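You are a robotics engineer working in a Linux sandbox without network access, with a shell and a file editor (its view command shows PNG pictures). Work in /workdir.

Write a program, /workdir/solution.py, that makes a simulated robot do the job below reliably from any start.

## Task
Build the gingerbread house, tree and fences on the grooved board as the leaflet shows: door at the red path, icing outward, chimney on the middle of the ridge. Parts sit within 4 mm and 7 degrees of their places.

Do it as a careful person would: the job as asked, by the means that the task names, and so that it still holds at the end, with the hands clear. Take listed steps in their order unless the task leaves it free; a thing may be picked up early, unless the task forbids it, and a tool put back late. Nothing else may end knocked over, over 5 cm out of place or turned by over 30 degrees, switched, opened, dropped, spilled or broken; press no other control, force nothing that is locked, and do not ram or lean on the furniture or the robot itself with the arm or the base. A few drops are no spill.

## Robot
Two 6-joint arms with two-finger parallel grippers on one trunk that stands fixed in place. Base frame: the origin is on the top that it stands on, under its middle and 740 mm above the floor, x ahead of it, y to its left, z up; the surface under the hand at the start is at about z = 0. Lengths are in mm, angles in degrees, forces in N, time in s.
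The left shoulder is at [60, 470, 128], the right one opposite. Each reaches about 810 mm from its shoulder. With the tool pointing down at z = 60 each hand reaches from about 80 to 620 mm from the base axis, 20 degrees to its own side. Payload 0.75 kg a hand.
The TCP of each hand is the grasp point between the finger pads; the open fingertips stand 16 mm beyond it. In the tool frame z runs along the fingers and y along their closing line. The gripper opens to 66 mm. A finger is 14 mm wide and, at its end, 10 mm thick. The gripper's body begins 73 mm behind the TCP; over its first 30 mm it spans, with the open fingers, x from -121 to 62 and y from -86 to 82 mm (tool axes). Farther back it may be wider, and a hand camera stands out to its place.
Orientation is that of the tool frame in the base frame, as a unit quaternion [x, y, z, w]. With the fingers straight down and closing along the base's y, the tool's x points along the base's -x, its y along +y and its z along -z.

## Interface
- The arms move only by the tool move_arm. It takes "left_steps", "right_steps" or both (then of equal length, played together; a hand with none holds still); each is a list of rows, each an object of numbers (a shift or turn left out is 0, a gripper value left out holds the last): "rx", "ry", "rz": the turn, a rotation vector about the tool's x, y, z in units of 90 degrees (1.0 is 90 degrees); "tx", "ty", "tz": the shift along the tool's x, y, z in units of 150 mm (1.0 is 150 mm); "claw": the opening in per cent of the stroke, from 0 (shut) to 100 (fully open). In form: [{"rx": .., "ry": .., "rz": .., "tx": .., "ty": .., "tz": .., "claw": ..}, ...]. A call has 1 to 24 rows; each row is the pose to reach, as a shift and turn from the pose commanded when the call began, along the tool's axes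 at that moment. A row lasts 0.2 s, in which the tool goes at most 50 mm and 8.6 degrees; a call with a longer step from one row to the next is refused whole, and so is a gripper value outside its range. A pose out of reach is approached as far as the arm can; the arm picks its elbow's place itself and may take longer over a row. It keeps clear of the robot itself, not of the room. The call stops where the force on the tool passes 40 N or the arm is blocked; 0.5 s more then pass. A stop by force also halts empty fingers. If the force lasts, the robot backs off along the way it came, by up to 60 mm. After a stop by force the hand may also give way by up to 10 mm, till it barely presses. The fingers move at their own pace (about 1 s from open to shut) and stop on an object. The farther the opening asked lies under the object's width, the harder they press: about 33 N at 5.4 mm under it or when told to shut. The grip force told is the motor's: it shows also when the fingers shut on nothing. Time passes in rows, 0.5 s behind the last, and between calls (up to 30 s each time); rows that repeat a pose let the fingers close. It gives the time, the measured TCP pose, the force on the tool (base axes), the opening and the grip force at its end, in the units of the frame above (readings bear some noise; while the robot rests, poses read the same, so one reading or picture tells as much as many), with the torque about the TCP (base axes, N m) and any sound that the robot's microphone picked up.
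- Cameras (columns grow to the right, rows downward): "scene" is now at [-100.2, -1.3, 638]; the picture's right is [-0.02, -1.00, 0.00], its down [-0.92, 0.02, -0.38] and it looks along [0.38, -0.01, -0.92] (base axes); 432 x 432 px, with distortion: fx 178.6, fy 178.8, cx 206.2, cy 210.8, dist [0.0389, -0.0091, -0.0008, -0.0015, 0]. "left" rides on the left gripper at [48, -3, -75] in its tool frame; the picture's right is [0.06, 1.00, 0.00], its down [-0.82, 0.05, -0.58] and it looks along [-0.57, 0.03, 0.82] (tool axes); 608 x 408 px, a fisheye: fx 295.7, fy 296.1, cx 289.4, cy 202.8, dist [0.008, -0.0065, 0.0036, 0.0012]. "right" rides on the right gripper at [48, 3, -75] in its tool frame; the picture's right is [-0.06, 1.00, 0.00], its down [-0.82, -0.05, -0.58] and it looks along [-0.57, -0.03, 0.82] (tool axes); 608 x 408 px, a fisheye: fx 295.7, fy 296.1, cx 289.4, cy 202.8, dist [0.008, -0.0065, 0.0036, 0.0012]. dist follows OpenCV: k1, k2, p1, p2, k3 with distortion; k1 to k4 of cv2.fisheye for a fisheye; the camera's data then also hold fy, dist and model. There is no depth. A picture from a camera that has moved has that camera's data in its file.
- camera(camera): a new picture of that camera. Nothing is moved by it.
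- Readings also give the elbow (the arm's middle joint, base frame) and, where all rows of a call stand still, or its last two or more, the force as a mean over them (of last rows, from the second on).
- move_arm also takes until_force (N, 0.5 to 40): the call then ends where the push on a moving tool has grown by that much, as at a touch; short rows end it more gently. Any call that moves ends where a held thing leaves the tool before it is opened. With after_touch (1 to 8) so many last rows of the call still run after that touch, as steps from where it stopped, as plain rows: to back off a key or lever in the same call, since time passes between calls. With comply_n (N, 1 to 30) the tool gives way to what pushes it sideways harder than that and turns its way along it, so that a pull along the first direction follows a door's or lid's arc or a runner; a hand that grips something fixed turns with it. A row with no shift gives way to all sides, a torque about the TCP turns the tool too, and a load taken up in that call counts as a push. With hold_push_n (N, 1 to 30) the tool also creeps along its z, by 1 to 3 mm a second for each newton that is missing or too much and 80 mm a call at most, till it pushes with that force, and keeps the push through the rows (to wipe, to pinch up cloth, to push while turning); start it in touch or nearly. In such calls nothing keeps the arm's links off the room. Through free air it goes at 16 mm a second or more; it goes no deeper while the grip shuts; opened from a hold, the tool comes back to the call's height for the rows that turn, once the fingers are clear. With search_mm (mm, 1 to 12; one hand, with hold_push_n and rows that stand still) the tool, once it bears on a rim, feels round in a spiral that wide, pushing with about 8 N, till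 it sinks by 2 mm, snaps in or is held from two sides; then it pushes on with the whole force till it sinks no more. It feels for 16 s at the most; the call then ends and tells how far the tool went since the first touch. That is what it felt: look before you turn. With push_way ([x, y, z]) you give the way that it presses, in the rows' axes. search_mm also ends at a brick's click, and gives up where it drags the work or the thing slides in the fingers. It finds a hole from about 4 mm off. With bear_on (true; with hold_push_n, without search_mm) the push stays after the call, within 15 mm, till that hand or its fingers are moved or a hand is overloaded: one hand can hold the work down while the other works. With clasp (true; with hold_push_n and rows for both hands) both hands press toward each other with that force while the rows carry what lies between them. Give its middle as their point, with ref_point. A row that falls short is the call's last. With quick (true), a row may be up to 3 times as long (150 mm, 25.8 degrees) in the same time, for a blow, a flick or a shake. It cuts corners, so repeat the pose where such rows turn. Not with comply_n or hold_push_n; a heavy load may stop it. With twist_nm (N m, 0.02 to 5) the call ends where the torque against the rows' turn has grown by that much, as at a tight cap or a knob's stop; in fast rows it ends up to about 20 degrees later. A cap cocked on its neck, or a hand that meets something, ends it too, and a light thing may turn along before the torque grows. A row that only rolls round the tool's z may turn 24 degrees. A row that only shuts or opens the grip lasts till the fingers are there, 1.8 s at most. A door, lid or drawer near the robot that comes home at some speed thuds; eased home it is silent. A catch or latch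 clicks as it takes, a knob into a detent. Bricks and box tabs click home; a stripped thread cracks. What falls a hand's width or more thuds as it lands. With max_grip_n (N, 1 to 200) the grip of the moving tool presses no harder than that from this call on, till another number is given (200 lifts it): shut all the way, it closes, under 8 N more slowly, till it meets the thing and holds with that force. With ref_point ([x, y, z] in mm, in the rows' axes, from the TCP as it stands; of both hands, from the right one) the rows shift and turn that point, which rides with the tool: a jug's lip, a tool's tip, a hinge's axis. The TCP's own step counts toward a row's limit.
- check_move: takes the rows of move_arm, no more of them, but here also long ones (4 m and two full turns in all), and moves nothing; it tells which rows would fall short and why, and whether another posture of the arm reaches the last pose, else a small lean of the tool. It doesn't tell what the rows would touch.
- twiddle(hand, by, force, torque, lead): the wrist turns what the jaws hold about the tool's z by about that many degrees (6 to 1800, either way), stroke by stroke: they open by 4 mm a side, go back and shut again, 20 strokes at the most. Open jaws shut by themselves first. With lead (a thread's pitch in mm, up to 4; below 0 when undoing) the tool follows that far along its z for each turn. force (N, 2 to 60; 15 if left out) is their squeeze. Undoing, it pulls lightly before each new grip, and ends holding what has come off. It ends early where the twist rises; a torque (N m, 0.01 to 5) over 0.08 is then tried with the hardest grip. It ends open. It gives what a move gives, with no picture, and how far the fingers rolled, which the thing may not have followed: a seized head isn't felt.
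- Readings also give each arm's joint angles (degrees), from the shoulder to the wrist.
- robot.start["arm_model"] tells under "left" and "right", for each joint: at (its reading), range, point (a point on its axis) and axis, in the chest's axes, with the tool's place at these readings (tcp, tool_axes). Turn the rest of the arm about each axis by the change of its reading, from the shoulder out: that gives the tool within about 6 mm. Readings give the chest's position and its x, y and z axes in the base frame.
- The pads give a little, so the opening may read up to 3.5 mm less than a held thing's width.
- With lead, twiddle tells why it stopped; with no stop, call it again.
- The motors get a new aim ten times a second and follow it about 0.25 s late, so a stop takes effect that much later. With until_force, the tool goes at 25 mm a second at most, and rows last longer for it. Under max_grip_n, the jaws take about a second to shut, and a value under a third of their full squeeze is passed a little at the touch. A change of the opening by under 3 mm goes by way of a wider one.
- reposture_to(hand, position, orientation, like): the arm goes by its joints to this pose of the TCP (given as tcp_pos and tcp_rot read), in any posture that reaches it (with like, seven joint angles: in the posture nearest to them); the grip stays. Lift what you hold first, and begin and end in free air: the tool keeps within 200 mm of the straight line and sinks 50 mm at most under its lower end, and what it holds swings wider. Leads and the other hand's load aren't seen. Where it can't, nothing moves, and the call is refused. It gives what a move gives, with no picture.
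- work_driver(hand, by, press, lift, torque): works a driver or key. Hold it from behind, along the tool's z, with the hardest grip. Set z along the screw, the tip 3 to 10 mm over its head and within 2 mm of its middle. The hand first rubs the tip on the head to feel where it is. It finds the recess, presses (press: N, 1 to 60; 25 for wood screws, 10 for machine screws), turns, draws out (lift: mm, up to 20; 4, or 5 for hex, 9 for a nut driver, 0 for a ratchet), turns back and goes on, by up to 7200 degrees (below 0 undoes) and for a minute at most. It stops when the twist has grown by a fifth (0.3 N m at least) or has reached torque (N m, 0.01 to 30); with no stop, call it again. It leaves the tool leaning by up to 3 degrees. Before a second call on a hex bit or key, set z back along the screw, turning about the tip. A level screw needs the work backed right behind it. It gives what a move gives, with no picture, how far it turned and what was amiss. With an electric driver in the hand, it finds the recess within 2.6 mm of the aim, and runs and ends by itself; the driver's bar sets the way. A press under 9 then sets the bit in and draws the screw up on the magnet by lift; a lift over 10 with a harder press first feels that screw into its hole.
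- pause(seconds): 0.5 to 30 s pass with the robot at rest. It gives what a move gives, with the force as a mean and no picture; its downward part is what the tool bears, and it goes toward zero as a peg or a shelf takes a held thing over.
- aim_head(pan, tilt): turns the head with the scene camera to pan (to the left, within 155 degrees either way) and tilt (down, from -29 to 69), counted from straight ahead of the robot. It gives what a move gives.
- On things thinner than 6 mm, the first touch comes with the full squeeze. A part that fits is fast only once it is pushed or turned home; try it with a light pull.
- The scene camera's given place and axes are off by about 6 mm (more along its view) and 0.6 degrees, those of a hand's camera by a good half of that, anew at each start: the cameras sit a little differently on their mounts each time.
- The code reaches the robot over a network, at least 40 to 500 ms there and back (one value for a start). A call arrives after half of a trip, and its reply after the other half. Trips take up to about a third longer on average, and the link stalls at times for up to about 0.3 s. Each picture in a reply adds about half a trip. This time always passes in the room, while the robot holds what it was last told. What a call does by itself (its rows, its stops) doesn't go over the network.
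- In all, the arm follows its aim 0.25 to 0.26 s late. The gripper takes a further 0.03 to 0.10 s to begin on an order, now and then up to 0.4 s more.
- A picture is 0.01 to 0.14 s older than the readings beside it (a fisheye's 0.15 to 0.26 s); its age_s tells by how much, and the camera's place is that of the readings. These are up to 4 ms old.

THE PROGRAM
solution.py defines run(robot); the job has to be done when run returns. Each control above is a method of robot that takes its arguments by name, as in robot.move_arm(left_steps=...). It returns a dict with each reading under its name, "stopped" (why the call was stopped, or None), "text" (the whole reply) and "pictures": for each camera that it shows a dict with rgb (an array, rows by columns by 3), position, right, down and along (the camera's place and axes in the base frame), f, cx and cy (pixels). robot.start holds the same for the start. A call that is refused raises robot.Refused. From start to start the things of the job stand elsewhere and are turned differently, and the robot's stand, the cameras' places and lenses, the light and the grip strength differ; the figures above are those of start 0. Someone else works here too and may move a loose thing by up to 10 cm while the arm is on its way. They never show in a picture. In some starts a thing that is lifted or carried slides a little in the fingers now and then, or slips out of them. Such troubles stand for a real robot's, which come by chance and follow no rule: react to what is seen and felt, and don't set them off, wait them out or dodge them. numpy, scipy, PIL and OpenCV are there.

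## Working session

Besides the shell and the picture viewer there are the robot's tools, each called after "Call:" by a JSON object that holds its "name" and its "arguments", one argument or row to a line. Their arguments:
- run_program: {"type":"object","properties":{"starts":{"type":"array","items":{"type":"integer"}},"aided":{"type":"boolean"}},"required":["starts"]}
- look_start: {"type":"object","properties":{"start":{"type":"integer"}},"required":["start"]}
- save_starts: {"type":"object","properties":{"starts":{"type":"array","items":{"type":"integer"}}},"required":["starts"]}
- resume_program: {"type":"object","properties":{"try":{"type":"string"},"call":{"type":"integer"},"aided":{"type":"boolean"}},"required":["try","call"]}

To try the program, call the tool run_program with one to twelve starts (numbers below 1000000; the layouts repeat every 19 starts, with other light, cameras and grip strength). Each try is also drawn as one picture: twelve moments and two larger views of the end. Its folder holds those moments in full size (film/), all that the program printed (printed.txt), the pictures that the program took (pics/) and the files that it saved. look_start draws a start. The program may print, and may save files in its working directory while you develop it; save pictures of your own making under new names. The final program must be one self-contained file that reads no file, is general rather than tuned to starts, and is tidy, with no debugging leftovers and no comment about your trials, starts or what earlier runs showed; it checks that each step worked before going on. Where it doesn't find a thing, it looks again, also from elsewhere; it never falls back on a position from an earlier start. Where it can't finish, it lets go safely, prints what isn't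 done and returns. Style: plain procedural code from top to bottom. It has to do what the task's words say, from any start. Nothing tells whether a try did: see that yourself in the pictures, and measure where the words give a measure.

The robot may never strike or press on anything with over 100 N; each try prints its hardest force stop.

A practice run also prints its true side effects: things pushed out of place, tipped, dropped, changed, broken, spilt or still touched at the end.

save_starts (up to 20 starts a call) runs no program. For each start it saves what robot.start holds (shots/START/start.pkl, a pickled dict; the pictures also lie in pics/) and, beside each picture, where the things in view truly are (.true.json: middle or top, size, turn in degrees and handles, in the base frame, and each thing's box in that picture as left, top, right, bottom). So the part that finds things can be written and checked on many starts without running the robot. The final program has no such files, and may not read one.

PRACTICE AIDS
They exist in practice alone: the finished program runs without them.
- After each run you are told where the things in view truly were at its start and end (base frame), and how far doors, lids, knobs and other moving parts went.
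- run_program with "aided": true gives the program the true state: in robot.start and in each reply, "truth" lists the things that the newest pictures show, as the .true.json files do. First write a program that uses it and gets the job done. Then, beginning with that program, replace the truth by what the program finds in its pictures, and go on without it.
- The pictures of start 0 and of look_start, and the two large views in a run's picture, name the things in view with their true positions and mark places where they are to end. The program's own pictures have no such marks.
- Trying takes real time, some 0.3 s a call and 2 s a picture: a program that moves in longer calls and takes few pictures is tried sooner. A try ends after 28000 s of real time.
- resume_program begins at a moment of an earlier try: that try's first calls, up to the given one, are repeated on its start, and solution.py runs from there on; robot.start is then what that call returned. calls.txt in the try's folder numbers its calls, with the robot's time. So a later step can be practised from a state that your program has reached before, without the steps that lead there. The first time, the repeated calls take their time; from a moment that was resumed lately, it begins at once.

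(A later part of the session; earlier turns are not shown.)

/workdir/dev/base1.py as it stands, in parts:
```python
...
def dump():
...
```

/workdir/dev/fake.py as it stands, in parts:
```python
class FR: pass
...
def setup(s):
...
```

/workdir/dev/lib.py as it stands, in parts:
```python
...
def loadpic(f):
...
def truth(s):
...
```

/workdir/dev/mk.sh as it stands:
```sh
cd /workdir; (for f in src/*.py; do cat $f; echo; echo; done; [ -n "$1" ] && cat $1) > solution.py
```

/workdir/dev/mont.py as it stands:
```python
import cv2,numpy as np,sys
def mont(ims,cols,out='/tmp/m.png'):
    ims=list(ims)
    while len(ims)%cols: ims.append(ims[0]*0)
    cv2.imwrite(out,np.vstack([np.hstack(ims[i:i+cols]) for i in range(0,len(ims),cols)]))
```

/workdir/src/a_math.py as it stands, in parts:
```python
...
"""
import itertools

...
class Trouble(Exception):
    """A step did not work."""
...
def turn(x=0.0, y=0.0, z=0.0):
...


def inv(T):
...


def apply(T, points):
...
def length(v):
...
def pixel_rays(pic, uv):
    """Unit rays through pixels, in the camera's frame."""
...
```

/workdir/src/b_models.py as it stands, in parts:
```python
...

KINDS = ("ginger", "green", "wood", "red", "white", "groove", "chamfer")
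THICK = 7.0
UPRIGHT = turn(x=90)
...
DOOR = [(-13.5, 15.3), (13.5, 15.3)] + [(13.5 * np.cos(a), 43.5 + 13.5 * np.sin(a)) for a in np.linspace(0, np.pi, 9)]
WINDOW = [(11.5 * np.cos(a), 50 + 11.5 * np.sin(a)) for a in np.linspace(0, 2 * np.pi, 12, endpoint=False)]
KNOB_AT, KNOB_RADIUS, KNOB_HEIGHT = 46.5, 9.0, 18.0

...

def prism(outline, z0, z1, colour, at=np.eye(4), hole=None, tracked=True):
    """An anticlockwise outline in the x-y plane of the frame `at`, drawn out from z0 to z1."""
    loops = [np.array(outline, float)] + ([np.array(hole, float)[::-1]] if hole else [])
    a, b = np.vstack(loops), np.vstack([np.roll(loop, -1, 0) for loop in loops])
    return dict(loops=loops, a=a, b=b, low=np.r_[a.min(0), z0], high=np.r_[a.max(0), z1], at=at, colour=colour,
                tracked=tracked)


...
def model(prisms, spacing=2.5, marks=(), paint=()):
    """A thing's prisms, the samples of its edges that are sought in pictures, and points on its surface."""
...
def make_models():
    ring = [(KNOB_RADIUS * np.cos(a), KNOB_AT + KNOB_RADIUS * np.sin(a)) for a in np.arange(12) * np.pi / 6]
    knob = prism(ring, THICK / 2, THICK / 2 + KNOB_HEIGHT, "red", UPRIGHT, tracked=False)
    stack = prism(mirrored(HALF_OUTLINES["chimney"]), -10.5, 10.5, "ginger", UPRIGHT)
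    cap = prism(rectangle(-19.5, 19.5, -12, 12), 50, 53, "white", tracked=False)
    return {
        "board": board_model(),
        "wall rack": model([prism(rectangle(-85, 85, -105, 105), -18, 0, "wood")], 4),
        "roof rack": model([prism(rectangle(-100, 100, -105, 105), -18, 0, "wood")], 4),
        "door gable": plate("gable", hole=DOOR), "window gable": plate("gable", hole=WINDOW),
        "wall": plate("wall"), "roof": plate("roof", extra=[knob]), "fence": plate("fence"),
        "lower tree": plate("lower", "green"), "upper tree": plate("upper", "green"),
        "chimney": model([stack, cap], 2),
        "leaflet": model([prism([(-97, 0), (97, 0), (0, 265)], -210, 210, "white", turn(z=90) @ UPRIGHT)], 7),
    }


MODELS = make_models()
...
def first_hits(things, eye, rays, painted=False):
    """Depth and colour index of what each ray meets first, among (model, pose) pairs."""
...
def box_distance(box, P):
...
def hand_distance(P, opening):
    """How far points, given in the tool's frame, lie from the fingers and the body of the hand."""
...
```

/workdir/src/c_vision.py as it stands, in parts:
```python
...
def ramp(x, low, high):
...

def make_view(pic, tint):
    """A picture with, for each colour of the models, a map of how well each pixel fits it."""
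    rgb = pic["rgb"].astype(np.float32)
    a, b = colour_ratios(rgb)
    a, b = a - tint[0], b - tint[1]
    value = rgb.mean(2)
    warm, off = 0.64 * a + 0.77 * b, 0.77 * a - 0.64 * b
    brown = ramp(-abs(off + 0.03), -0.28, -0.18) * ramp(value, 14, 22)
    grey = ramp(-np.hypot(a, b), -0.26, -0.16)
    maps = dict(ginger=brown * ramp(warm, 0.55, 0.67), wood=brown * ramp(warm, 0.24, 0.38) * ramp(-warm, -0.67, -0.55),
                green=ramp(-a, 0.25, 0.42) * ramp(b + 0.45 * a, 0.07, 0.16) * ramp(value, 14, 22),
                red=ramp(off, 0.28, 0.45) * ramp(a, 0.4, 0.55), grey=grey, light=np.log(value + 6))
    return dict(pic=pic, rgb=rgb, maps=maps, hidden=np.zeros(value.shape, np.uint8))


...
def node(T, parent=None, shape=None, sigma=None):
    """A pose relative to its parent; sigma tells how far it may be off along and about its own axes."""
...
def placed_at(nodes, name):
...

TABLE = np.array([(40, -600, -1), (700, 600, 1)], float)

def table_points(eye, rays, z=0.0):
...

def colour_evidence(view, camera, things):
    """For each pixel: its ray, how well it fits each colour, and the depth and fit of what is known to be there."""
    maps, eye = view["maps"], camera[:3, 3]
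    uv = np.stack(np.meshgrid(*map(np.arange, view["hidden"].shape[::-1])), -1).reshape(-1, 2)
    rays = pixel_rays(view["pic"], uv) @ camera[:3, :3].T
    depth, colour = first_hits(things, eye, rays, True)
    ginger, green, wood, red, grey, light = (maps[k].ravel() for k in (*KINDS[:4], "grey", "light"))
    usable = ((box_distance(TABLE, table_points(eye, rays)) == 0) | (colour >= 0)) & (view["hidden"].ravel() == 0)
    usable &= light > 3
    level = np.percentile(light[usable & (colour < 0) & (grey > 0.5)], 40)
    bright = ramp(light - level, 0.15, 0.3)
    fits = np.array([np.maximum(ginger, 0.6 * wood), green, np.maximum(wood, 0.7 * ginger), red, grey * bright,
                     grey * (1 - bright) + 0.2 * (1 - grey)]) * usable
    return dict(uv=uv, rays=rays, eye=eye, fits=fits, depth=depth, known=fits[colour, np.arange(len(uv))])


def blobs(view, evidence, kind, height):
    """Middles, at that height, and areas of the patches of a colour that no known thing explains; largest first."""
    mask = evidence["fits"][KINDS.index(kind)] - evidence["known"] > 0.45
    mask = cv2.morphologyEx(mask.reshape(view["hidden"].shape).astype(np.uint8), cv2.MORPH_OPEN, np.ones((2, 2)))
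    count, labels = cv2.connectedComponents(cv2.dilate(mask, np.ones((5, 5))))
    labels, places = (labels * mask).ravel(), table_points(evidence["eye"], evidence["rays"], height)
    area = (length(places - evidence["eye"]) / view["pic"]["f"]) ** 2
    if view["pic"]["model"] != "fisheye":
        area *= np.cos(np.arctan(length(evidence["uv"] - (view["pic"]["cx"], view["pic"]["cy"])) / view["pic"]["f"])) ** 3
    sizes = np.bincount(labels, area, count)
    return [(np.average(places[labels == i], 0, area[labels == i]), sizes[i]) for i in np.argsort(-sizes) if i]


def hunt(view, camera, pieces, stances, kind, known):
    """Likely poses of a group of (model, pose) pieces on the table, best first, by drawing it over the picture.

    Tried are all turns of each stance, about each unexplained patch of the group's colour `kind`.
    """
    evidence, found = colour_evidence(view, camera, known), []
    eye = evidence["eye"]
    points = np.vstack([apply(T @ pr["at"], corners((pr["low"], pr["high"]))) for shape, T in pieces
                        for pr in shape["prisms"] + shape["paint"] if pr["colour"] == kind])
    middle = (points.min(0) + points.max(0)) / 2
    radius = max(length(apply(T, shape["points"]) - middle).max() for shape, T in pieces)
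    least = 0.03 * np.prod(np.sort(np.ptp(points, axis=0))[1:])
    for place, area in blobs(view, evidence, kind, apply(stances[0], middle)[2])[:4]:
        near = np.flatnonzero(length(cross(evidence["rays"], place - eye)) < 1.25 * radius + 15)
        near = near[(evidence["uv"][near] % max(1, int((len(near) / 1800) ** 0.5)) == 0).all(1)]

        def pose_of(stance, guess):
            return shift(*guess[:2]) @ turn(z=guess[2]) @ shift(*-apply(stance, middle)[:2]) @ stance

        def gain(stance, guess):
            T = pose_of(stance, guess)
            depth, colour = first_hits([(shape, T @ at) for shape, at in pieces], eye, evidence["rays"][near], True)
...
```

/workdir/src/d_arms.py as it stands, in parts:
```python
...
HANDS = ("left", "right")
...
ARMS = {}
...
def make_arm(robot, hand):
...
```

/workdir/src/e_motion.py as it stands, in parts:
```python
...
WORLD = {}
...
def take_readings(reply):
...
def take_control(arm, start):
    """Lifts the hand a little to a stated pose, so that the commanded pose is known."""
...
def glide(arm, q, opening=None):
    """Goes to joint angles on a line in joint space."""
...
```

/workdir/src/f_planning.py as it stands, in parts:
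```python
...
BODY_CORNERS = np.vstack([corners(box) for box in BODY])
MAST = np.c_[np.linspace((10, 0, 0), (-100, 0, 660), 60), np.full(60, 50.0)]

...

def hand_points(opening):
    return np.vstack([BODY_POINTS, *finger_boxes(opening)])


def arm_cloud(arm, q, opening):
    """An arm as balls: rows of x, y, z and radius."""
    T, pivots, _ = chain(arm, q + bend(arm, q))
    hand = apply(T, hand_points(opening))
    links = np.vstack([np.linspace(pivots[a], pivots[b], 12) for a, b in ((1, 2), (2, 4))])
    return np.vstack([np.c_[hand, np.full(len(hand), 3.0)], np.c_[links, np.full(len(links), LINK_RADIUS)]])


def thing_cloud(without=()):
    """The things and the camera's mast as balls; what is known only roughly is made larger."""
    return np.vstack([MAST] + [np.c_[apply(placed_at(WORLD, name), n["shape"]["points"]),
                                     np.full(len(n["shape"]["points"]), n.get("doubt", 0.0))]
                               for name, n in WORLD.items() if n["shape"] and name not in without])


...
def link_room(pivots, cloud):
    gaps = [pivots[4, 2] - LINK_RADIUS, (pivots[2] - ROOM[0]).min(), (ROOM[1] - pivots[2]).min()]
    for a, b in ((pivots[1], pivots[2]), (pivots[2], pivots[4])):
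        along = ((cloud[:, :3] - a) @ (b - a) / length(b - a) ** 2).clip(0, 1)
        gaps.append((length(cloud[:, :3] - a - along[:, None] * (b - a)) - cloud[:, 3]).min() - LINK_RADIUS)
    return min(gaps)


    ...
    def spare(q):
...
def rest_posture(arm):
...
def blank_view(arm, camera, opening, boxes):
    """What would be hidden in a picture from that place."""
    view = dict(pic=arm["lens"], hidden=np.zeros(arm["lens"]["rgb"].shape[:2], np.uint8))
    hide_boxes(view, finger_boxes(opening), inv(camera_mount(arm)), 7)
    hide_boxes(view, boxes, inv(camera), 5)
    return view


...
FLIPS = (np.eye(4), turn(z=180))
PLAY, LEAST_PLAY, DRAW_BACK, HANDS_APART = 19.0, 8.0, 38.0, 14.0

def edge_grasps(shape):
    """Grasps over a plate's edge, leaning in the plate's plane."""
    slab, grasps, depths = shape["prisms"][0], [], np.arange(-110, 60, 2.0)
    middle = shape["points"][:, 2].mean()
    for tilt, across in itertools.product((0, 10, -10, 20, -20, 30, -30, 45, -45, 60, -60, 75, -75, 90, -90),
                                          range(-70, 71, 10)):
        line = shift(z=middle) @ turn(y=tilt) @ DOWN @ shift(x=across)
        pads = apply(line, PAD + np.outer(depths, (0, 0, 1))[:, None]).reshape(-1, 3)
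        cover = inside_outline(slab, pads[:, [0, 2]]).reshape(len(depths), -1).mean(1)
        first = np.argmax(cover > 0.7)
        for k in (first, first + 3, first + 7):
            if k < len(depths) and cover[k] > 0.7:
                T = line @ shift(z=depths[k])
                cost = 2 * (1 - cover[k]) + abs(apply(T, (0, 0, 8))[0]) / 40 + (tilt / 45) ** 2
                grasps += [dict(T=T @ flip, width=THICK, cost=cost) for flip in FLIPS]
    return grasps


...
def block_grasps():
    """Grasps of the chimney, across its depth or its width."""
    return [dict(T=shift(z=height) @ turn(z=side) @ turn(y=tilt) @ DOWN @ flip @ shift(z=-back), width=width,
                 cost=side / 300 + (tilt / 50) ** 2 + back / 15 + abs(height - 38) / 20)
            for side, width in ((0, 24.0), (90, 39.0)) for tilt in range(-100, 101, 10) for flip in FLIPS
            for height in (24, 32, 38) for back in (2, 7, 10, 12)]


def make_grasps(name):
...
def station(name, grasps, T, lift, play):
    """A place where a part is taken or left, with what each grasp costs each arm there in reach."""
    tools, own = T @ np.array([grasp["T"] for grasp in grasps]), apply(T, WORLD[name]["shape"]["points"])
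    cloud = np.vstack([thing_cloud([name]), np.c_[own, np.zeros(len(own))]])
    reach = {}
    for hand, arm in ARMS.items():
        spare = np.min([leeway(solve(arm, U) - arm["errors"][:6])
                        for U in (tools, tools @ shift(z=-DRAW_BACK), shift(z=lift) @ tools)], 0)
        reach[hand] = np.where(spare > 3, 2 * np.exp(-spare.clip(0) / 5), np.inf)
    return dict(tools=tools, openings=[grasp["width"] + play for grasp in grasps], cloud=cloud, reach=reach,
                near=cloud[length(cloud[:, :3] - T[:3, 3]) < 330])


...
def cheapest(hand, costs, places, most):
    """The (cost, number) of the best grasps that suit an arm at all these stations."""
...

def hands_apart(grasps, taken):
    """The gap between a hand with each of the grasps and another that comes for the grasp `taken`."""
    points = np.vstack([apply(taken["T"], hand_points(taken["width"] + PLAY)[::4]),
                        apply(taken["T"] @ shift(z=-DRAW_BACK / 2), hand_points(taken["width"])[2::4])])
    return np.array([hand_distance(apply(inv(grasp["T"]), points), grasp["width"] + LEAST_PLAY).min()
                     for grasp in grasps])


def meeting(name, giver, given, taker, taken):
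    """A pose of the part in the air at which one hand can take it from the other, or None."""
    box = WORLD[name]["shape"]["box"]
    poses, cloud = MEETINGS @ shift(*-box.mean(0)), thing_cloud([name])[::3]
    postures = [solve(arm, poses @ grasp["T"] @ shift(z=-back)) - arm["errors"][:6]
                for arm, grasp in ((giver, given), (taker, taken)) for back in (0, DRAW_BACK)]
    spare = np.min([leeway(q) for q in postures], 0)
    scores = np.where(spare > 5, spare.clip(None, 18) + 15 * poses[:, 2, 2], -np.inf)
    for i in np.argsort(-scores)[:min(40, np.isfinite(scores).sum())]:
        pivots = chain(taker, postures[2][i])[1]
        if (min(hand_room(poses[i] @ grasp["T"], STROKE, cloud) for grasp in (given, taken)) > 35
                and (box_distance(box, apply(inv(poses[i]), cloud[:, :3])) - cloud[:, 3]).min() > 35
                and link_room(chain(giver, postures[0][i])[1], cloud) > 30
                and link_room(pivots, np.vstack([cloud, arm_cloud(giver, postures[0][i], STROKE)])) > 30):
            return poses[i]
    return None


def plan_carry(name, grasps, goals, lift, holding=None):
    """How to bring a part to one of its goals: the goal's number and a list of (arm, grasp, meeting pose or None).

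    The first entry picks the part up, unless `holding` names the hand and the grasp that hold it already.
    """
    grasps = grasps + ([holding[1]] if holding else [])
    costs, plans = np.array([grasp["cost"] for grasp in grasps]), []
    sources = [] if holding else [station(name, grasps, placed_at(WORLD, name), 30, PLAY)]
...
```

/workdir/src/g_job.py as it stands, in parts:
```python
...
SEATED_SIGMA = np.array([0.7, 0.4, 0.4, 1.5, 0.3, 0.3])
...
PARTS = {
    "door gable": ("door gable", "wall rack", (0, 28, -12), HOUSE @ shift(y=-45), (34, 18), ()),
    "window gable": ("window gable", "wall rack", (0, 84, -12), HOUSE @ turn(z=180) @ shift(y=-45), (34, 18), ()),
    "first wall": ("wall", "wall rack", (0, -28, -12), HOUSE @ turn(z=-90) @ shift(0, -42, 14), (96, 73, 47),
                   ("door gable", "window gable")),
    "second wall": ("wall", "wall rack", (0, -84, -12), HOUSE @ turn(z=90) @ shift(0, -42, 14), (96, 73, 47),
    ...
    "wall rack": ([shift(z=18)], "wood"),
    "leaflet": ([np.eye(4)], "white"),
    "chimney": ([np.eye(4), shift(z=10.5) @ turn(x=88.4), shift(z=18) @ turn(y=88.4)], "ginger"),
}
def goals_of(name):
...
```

View /tmp/m.png

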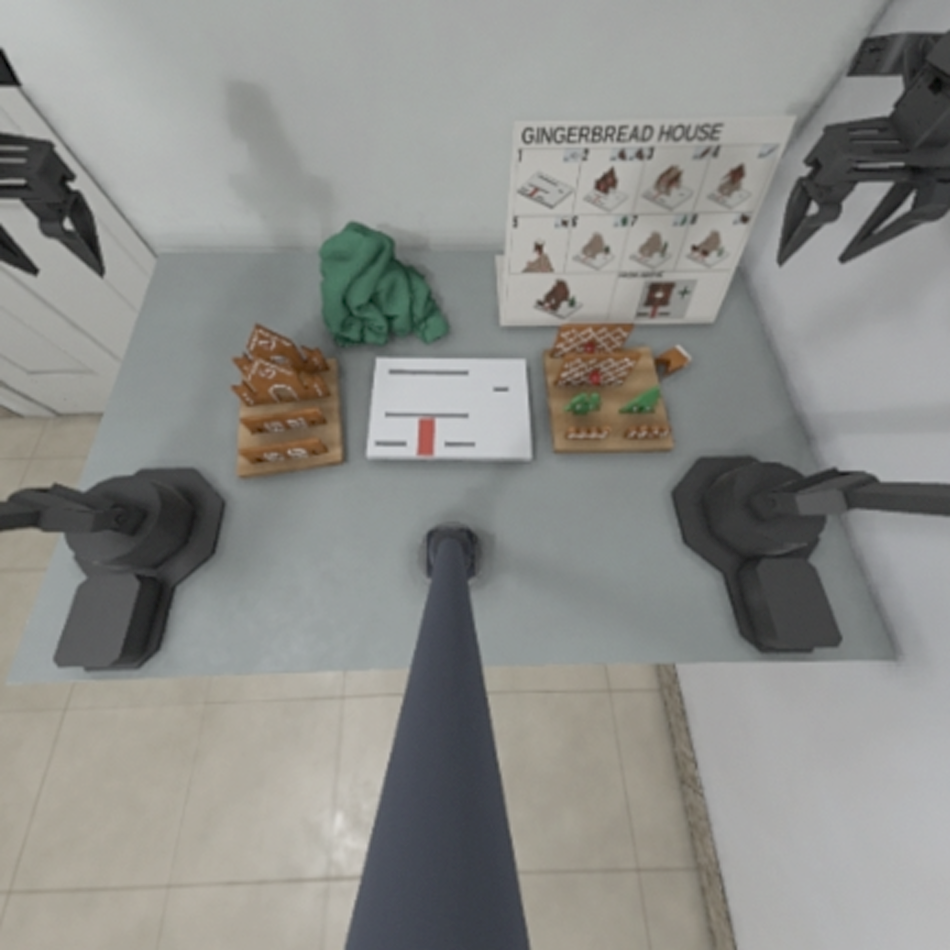

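```bash
cd /workdir && python3 - <<'EOF'
s=open('src/f_planning.py').read()
s=s.replace("MAST = np.c_[np.linspace((10, 0, 0), (-100, 0, 660), 60), np.full(60, 50.0)]",
"""# The camera's mast and the arms' feet, as balls.
FIXTURES = np.vstack([np.linspace((0, 0, 0, 32), (-225, 0, 660, 32), 60), [(0, 0, 20, 55)] * 11,
                      [(60, 470, -10, 115)] * 11, [(60, -470, -10, 115)] * 11])""")
s=s.replace('"""The things and the camera\'s mast as balls; what is known only roughly is made larger."""\n    return np.vstack([MAST] + [np.c_[apply(placed_at(WORLD, name), n["shape"]["points"]),\n                                     np.full(len(n["shape"]["points"]), n.get("doubt", 0.0))]\n                               for name, n in WORLD.items() if n["shape"] and name not in without])',
'''"""The things as balls; what is known only roughly is made larger."""
    return np.vstack([FIXTURES] + [np.insert(apply(placed_at(WORLD, name), n["shape"]["points"]), 3, n.get("doubt", 0), 1)
                                   for name, n in WORLD.items() if n["shape"] and name not in without])''')
s=s.replace("""(0, 0, 20, 55)] * 11,
                      [(60, 470, -10, 115)] * 11, [(60, -470, -10, 115)] * 11])""","""(0, 0, 20, 55), (60, 470, -10, 115),
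                                                                                (60, -470, -10, 115)]])""")
s=s.replace("""FIXTURES = np.vstack([np.linspace((0, 0, 0, 32), (-225, 0, 660, 32), 60), [(0, 0, 20, 55), (60, 470, -10, 115),
                                                                                (60, -470, -10, 115)]])""",
"""FIXTURES = np.vstack([np.linspace((0, 0, 20, 55), (0, 0, 0, 55), 3), np.linspace((0, 0, 0, 32), (-225, 0, 660, 32), 90),
                      *(np.linspace((60, y, -10, 115), (60, y, 90, 70), 6) for y in (470, -470))])""")
s=s.replace("for a, b in ((pivots[1], pivots[2]), (pivots[2], pivots[4])):","for a, b in ((0.35 * pivots[1] + 0.65 * pivots[2], pivots[2]), (pivots[2], pivots[4])):")
s=s.replace("""    for tilt, across in itertools.product((0, 10, -10, 20, -20, 30, -30, 45, -45, 60, -60, 75, -75, 90, -90),
                                          range(-70, 71, 10)):
""","""    for tilt, across in itertools.product((0, 10, -10, 20, -20, 30, -30, 45, -45, 60, -60, 75, -75, 90, -90, 120, -120),
                                          range(-70, 71, 10)):
""")
s=s.replace("""abs(apply(T, (0, 0, 8))[0]) / 40 + (tilt / 45) ** 2""","""abs(apply(T, (0, 0, 8))[0]) / 40""")
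s=s.replace("side / 300 + (tilt / 50) ** 2 + back / 15","side / 300 + back / 15")
s=s.replace("""        reach[hand] = np.where(spare > 3, 2 * np.exp(-spare.clip(0) / 5), np.inf)""","""        reach[hand] = np.where(spare > 3, 2 * np.exp(-spare.clip(0) / 5) + 1.5 * (1 + tools[:, 2, 2]), np.inf)""")
s=s.replace("PLAY, LEAST_PLAY, DRAW_BACK, HANDS_APART = 19.0, 8.0, 38.0, 14.0","PLAY, LEAST_PLAY, DRAW_BACK = 19.0, 8.0, 38.0")
i=s.index('def hands_apart'); j=s.index('def meeting')
s=s[:i]+'''def hands_apart(given, taken):
    """The gap between two hands that hold the same part."""
    points = apply(inv(given["T"]) @ taken["T"], hand_points(taken["width"] + PLAY)[::3])
    return min(hand_distance(points, given["width"] + play).min() for play in (0, PLAY))


'''+s[j:]
i=s.index('def plan_carry')
s=s[:i]+'''def plan_relay(name, grasps, givers, takers):
    """The best hand-over from one of the givers to one of the takers, each a (cost, hand, grasp's number, goal)."""
    knuckles = np.array([apply(grasp["T"], (0, 0, -35)) for grasp in grasps])
    pairs = [(0.3 * a[0] + b[0], length(knuckles[a[2]] - knuckles[b[2]]), a, b)
             for a in givers for b in takers if a[1] != b[1]]
    rated = [(cost + 2 + 6 * np.exp(-apart / 10), a, b)
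             for cost, _, a, b in sorted(pairs, key=lambda pair: pair[0] - min(pair[1], 110) / 15)[:1000]
             for apart in [hands_apart(grasps[a[2]], grasps[b[2]])] if apart > 11]
    for cost, (_, giver, i, _), (_, taker, j, goal) in sorted(rated)[:15]:
        place = meeting(name, ARMS[giver], grasps[i], ARMS[taker], grasps[j])
        if place is not None:
            return [dict(cost=cost, hand=giver, grasp=grasps[i], taken=grasps[j], meeting=place)]
    return []


def plan_carry(name, grasps, goals, lift, holding=None):
    """The hand and grasp that bring a part on: to a goal, or else to a meeting where the other hand takes it.

    `holding` is the hand and the grasp that hold it already, if any.
    """
    grasps = grasps + ([holding[1]] if holding else [])
    costs = np.array([grasp["cost"] for grasp in grasps])
    sources = [] if holding else [station(name, grasps, placed_at(WORLD, name), 30, PLAY)]
    firsts = {holding[0]: np.r_[np.full(len(grasps) - 1, np.inf), 0]} if holding else dict.fromkeys(HANDS, costs)
    targets = list(enumerate(station(name, grasps, goal, lift, LEAST_PLAY) for goal in goals))
    plans = [dict(cost=cost, hand=hand, grasp=grasps[i], goal=k) for hand, first in firsts.items()
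             for k, target in targets for cost, i in cheapest(hand, first, [target] + sources, 1)]
    if not holding and min([plan["cost"] for plan in plans], default=np.inf) > 6 or not plans:
        givers = [(cost, hand, i, None) for hand, first in firsts.items() for cost, i in cheapest(hand, first, sources, 400)]
        takers = [(cost, hand, j, k) for hand in HANDS if ARMS[hand]["other"] in firsts
                  for k, target in targets for cost, j in cheapest(hand, costs, [target], 50)]
        sideways = [(costs[j], hand, j, None) for hand in HANDS for j, grasp in enumerate(grasps) if grasp["T"][2, 2] > -0.1]
        plans += plan_relay(name, grasps, givers, takers)
        plans = plans or takers and plan_relay(name, grasps, sorted(givers)[:20], sideways)
    if not plans:
        raise Trouble(f"no grasp brings the {name} to its place")
    return min(plans, key=lambda plan: plan["cost"])
'''
s=s.replace("""        takers = [(cost, hand, j, k) for hand in HANDS if ARMS[hand]["other"] in firsts
                  for k, target in targets for cost, j in cheapest(hand, costs, [target], 50)]""","""        takers = [(cost, hand, j, k) for hand in HANDS for k, target in targets
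                  for cost, j in cheapest(hand, costs, [target], 50)]""")
s=s.replace("def hand_points(opening):","@functools.cache\ndef hand_points(opening):")
s=s.replace("apply(T, hand_points(opening))","apply(T, hand_points(round(opening)))").replace('hand_points(taken["width"] + PLAY)[::3]','hand_points(round(taken["width"] + PLAY))[::3]')
open('src/f_planning.py','w').write(s)
s=open('src/a_math.py').read().replace("import itertools","import functools\nimport itertools"); open('src/a_math.py','w').write(s)
EOF
cat > /tmp/a.py <<'EOF'
exec(open('/workdir/dev/lib.py').read())
exec(open('/workdir/dev/fake.py').read())
G={m:make_grasps(m) for m in {p[0] for p in PARTS.values()}}
def tl(g): return '%.0f'%np.degrees(np.arccos(-g['T'][2,2].clip(-1,1)))
for s in eval(sys.argv[1]):
    setup(s); t0=time.time(); out=''
    for name,(m,rack,at,goal,stages,sup) in PARTS.items():
        B=WORLD['board']['T']; hold=None; k=0; out+=' '
        try:
            for n in range(5):
                p=plan_carry(name,G[m],[B@g for g in goals_of(name)],stages[0],hold)
                out+=p['hand'][0]+tl(p['grasp'])
                if 'goal' in p: k=p['goal']; out+='(%.1f)'%p['cost']; break
                out+='>%.0f>'%hands_apart(p['grasp'],p['taken']); hold=(ARMS[p['hand']]['other'],p['taken'])
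        except Trouble as e: out+='NONE'
        WORLD[name]=node(goals_of(name)[k],'board',MODELS[m],SEATED_SIGMA)
    print(s,out,'%.0fs'%(time.time()-t0),flush=True)
EOF
export OMP_NUM_THREADS=1; (timeout 550 python3 /tmp/a.py "range(0,19,2)" > /tmp/o1 2>&1 &) ; timeout 550 python3 /tmp/a.py "range(1,19,2)" > /tmp/o2 2>&1; sleep 20; cat /tmp/o1 /tmp/o2
```

```text
0  l0(1.4) l10(1.5) l0(1.4) l0(1.7) r20(2.9) r35(3.4) r90(4.4) r0(1.6) r0(1.8) r10(3.4) r0(2.2) 8s
2  l20(2.0) l0(1.4) l0(1.5) l0(1.5) r25(2.8) r20(2.7) r10(1.7) r20(2.9) r45(3.6) r0(1.7) r0(1.7) 7s
4  l0(1.4) l0(1.5) l0(1.4) l0(1.6) r20(3.2) r35(3.3) r70(3.8) r10(1.7) r0(1.9) l45(3.8) r45>21>l10(1.2) 7s
6  l20(1.8) l60>30>r0(1.1) l0>27>r90>28>l90>25>r0(1.3) l20(3.7) r20(2.7) r25(2.8) r10(1.7) r0(1.6) r0(1.7) r0>22>l120>25>r90>21>l20(1.5) r0(2.0) 21s
8  l0(1.4) l0(1.4) l0(1.4) l0(1.4) r20(2.9) r20(2.9) r100>11>l10(1.1) r0(1.9) r10(2.3) r0(1.7) r0(2.3) 14s
10  l0(1.7) l0(1.4) l0(1.5) l10(3.0) r25(2.7) r20(2.7) r100>11>l10(1.3) r10(2.0) r30(2.4) r0(1.7) r0(2.4) 14s
12  l10(1.5) l10(1.5) l0(1.5) l20>26>r90>28>l90>25>r0(1.1) r20(2.7) r20(2.8) r10(1.7) r0(1.6) r0(1.8) r0(1.7) r0(2.1) 11s
14  l30(2.5) l0(1.5) l0(1.6) l10(2.2) r25(2.8) r20(2.7) r10(1.7) r20(2.4) r30(2.5) r0(1.7) r0(1.7) 7s
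16  l10(1.5) l10(1.5) l0(1.5) l0>27>r90>28>l90>25>r0(1.2) r20(2.8) r25(2.9) r20(2.4) r0(1.6) r0(1.8) r0(1.7) r0(2.2) 16s
18  l0(1.5) l30(2.9) l10(2.5) l0(1.8) r25(2.7) r25(2.8) r10(1.7) r0(1.6) r0(1.8) l45(4.0) r10(3.7) 6s
1  l20(1.7) l60>30>r0(1.1) l20>26>r90>28>l90>25>r0(1.2) l20(3.5) r20(2.8) r20(2.8) r80(3.2) r0(1.6) r0(1.7) r45>20>l20(1.5) r0(2.0) 20s
3  l10(1.5) l20(1.8) l0(1.6) l0>27>r90>28>l90>25>r0(1.1) r20(2.8) r25(2.9) r10(1.7) r0(1.6) r0(1.8) r0(1.8) r0(2.2) 12s
5  l10(1.5) l20(1.7) l0(1.5) l0>27>r90>28>l90>25>r0(1.2) r20(2.8) r25(3.1) r10(2.2) r0(1.6) r0(1.8) r0(1.9) r0(2.3) 13s
7  l20(1.9) l20(1.7) l0>27>r90>28>l90>25>r0(1.1) l0(2.4) r20(2.7) r20(2.7) r0(1.6) r0(1.7) r0(2.2) r0(1.7) r0(2.0) 11s
9  l0(1.4) l0(1.4) l0(1.4) l0(1.6) r20(2.8) r30(3.1) r10(2.4) r0(1.6) r0(1.8) r0(1.8) r0(2.5) 7s
11  l10(1.5) l0(1.5) l0(2.2) l0(1.5) r25(2.7) r25(3.1) r20(2.6) r10(2.1) r60>21>l30(1.3) r0(1.7) r0(2.6) 12s
13  l10(1.5) l0(1.4) l0(1.4) l0(1.5) r20(2.7) r20(2.7) r50(3.1) r0(1.7) r0(2.1) r0(1.7) r0(1.9) 10s
15  l0(1.4) l10(1.5) l0(1.4) l0(1.7) r20(2.8) r30(3.2) r20(2.7) r0(1.6) r0(1.8) r0(2.1) r0(2.7) 7s
17  l0(1.4) l0(1.4) l0(1.5) l0(1.7) r20(2.7) r30(2.9) r20(2.5) r0(1.6) r0(2.0) r0(1.8) r20>23>l90>20>r20(1.4) 13s
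```

```bash
cd /workdir
python3 - <<'EOF'
exec(open('/workdir/dev/lib.py').read())
for s in range(19):
    tr=truth(s)
    print(s,[(t['name'][:22],t['centre'],t.get('yaw'),t.get('top_z')) for t in tr if not any(k in t['name'] for k in ('gable','wall','roof','fence','tree','board','chimney'))])
p=loadpic('runs/005_start0/pics/007_left.png'); print(p['rgb'][0,0],p['rgb'][-1,-1],p['rgb'][0,-1])
for s in range(0,19,3):
  for h in HANDS:
    p=loadpic(f'shots/{s}/pics/000_{h}.png')
    m=(p['rgb'].min(2)>250)|(p['rgb'].max(2)<2); v,u=np.nonzero(m); r=np.hypot(u-p['cx'],v-p['cy']); r2=np.hypot(u-303.5,v-203.5); print(s,h,p['f'],p['cx'],p['cy'],m.sum(),np.percentile(r,[1,5]) if len(r) else '',np.percentile(r2,[1,5]) if len(r) else '')
EOF
```

```text
0 [('green staff t-shirt', [507.0, 143.0, 44.0], None, 144.0), ('gingerbread house leaf', [548.0, -319.0, 133.0], -91.0, None)]
1 [('green staff t-shirt', [557.0, 93.0, 44.0], None, 144.0), ('gingerbread house leaf', [591.0, -312.0, 133.0], -92.0, None)]
2 [('gingerbread house leaf', [638.0, -260.0, 133.0], -93.0, None), ('green staff t-shirt', [607.0, 143.0, 44.0], None, 144.0)]
3 [('green staff t-shirt', [557.0, 93.0, 44.0], None, 144.0), ('gingerbread house leaf', [582.0, -337.0, 133.0], -92.0, None)]
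4 [('green staff t-shirt', [507.0, 143.0, 44.0], None, 144.0), ('gingerbread house leaf', [539.0, -293.0, 133.0], -85.0, None)]
5 [('green staff t-shirt', [557.0, 93.0, 44.0], None, 144.0), ('gingerbread house leaf', [605.0, -325.0, 133.0], -90.0, None)]
6 [('green staff t-shirt', [557.0, 93.0, 44.0], None, 144.0), ('gingerbread house leaf', [583.0, -274.0, 133.0], -90.0, None)]
7 [('green staff t-shirt', [557.0, 93.0, 44.0], None, 144.0), ('gingerbread house leaf', [581.0, -294.0, 133.0], -86.0, None)]
8 [('green staff t-shirt', [507.0, 143.0, 44.0], None, 144.0), ('gingerbread house leaf', [522.0, -272.0, 133.0], -83.0, None)]
9 [('green staff t-shirt', [507.0, 143.0, 44.0], None, 144.0), ('gingerbread house leaf', [549.0, -302.0, 133.0], -92.0, None)]
10 [('green staff t-shirt', [507.0, 143.0, 44.0], None, 144.0), ('gingerbread house leaf', [528.0, -270.0, 133.0], -94.0, None)]
11 [('green staff t-shirt', [507.0, 143.0, 44.0], None, 144.0), ('gingerbread house leaf', [544.0, -262.0, 133.0], -89.0, None)]
12 [('green staff t-shirt', [557.0, 93.0, 44.0], None, 144.0), ('gingerbread house leaf', [568.0, -363.0, 133.0], -90.0, None)]
13 [('green staff t-shirt', [557.0, 143.0, 44.0], None, 144.0), ('gingerbread house leaf', [585.0, -275.0, 133.0], -87.0, None)]
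14 [('green staff t-shirt', [607.0, 143.0, 44.0], None, 144.0), ('gingerbread house leaf', [639.0, -247.0, 133.0], -88.0, None)]
15 [('green staff t-shirt', [507.0, 143.0, 44.0], None, 144.0), ('gingerbread house leaf', [549.0, -293.0, 133.0], -91.0, None)]
16 [('green staff t-shirt', [557.0, 93.0, 44.0], None, 144.0), ('gingerbread house leaf', [605.0, -325.0, 133.0], -90.0, None)]
17 [('green staff t-shirt', [457.0, 143.0, 44.0], None, 144.0), ('gingerbread house leaf', [505.0, -275.0, 133.0], -90.0, None)]
18 [('green staff t-shirt', [507.0, 93.0, 44.0], None, 144.0), ('gingerbread house leaf', [524.0, -297.0, 133.0], -89.0, None)]
[1 1 1] [0 0 0] [0 0 0]
0 left 295.7 289.4 202.8 5102 [277.96 335.76] [277.03 323.58]
0 right 295.7 289.4 202.8 4966 [278.55 336.27] [270.57 324.13]
3 left 295.7 289.4 202.8 4970 [255.18 336.41] [245.13 324.27]
3 right 295.7 289.4 202.8 4808 [311.08 336.55] [303.91 324.73]
6 left 295.7 289.4 202.8 5167 [265.74 335.6 ] [263.48 323.26]
6 right 295.7 289.4 202.8 5293 [291.58 335.04] [287.09 322.51]
9 left 295.7 289.4 202.8 4664 [336.16 337.2 ] [323.59 325.17]
9 right 295.7 289.4 202.8 4855 [279.18 336.69] [275.45 324.52]
12 left 295.7 289.4 202.8 5046 [286.33 336.04] [286.07 323.63]
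12 right 295.7 289.4 202.8 5210 [285.22 335.53] [281.31 323.21]
15 left 295.7 289.4 202.8 5227 [262.57 335.21] [259.64 322.74]
15 right 295.7 289.4 202.8 4969 [291.31 336.23] [287.92 324.  ]
18 left 295.7 289.4 202.8 5062 [286.35 336.04] [285.6  323.58]
18 right 295.7 289.4 202.8 4908 [263.53 336.28] [259.48 324.01]
```

```bash
cd /workdir && python3 - <<'EOF'
s=open('src/b_models.py').read()
s=s.replace('KINDS = ("ginger", "green", "wood", "red", "white", "groove", "chamfer")','KINDS = ("ginger", "green", "wood", "cloth", "print", "red", "white", "groove", "chamfer")')
s=s.replace('''def prism(outline''','''def circle(radius, y=0.0):
    return [(radius * np.cos(a), y + radius * np.sin(a)) for a in np.arange(12) * np.pi / 6]


def prism(outline''',1)
s=s.replace('''WINDOW = [(11.5 * np.cos(a), 50 + 11.5 * np.sin(a)) for a in np.linspace(0, 2 * np.pi, 12, endpoint=False)]
''','')
s=s.replace('hole=WINDOW','hole=circle(11.5, 50)')
s=s.replace('''    ring = [(KNOB_RADIUS * np.cos(a), KNOB_AT + KNOB_RADIUS * np.sin(a)) for a in np.arange(12) * np.pi / 6]
    knob = prism(ring, THICK''','''    knob = prism(circle(KNOB_RADIUS, KNOB_AT), THICK''')
s=s.replace('''        "leaflet": model([prism([(-97, 0), (97, 0), (0, 265)], -210, 210, "white", turn(z=90) @ UPRIGHT)], 7),
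''','''        "leaflet": model([prism([(-97, 0), (97, 0), (0, 265)], -210, 210, "print", turn(z=90) @ UPRIGHT)], 7),
        "heap": model([prism(circle(100), 0, 60, "cloth"), prism(circle(60), 60, 135, "cloth")], 9),
''')
open('src/b_models.py','w').write(s)

s=open('src/c_vision.py').read()
s=s.replace('''    return dict(pic=pic, rgb=rgb, maps=maps, hidden=np.zeros(value.shape, np.uint8))
''','''    return dict(pic=pic, rgb=rgb, maps=maps, hidden=lens_mask(pic))
''')
s=s.replace('''def make_view(pic''','''def lens_mask(pic):
    """The dark corners of a fisheye's picture."""
    v, u = np.ogrid[:len(pic["rgb"]), :len(pic["rgb"][0])]
    return (np.hypot(u - pic["cx"], v - pic["cy"]) > (1.1 if pic["model"] == "fisheye" else 2) * pic["f"]).astype(np.uint8)


def make_view(pic''',1)
i=s.index('def colour_evidence'); j=s.index('def blobs')
s=s[:i]+'''def colour_evidence(view, camera, things, height):
    """For each pixel: its ray, how well it fits each colour, and the depth and fit of what is known to be there."""
    maps, eye = view["maps"], camera[:3, 3]
    uv = np.stack(np.meshgrid(*map(np.arange, view["hidden"].shape[::-1])), -1).reshape(-1, 2)
    rays = pixel_rays(view["pic"], uv) @ camera[:3, :3].T
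    depth, colour = first_hits(things, eye, rays, True)
    paper = cv2.morphologyEx(maps["light"], cv2.MORPH_CLOSE, np.ones((15, 15)))
    ink = (paper - maps["light"] > 0.25) & (view["hidden"] == 0) & (colour < 0).reshape(paper.shape)
    printed = ramp(cv2.GaussianBlur(cv2.morphologyEx(ink * 1.0, cv2.MORPH_CLOSE, np.ones((15, 15))), (0, 0), 2), 0.3, 0.7)
    ginger, green, wood, red, grey, light = (maps[k].ravel() for k in ("ginger", "green", "wood", "red", "grey", "light"))
    usable = (box_distance(TABLE, table_points(eye, rays, 2 * height)) == 0) | (colour >= 0)
    usable &= (view["hidden"].ravel() == 0) & (light > 3)
    bright = ramp(light - np.percentile(light[usable & (colour < 0)], 40), 0.15, 0.3)
    cloth = (1 - grey) * (1 - np.max([ginger, green, wood, red], 0))
    fits = np.array([np.maximum(ginger, 0.6 * wood), green, np.maximum(wood, 0.7 * ginger), cloth, printed.ravel(), red,
                     grey * bright, (grey * (1 - 0.6 * bright) + 0.2 * (1 - grey)) * (1 - printed.ravel() * (height > 100))]) * usable
    return dict(uv=uv, rays=rays, eye=eye, fits=fits, depth=depth, known=fits[colour, np.arange(len(uv))])


'''+s[j:]
s=s.replace('TABLE = np.array([(40, -600, -1), (700, 600, 1)], float)','TABLE = np.array([(40, -600, -1), (720, 600, 300)], float)')
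s=s.replace('''    evidence, found = colour_evidence(view, camera, known), []
    eye = evidence["eye"]
    points''','''    points''')
s=s.replace('''    for place, area in blobs(view, evidence, kind, apply(stances[0], middle)[2])[:4]:
''','''    height, eye, found = apply(stances[0], middle)[2], camera[:3, 3], []
    evidence = colour_evidence(view, camera, known, height)
    for place, area in blobs(view, evidence, kind, height)[:4]:
''')
open('src/c_vision.py','w').write(s)
s=open('src/f_planning.py').read()
s=s.replace('hidden=np.zeros(arm["lens"]["rgb"].shape[:2], np.uint8))','hidden=lens_mask(arm["lens"]))')
open('src/f_planning.py','w').write(s)
EOF
git -C /workdir init -q 2>/dev/null; git mv -k src/g_job.py src/g_kit.py 2>/dev/null; [ -f src/g_job.py ] && mv src/g_job.py src/g_kit.py
python3 - <<'EOF'
s=open('/workdir/src/g_kit.py').read()
s=s.replace('''    "leaflet": ([np.eye(4)], "white"),
''','''    "heap": ([np.eye(4)], "cloth"),
    "leaflet": ([np.eye(4)], "print"),
''')
open('/workdir/src/g_kit.py','w').write(s)
EOF
cat > dev/exp10.py <<'EOF'
def run(robot):
    import pickle
    for h in HANDS: ARMS[h]=make_arm(robot,h)
    take_readings(robot.start)
    for a in ARMS.values(): take_control(a,robot.start)
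    for a in ARMS.values(): glide(a,rest_posture(a))
    r=robot.camera(camera='scene')
    pickle.dump(dict(pic=r['pictures']['scene'],truth=r['truth'],start=robot.start,q={h:a['q'] for h,a in ARMS.items()}),open('log.pkl','wb'))
EOF
sh dev/mk.sh dev/exp10.py; printf 'runs/\nshots/\nstart0/\n__pycache__/\n' > .gitignore; git add -A >/dev/null 2>&1; git commit -qm wip 2>&1 | tail -1
```

```text
bash: line 156: git: command not found
```

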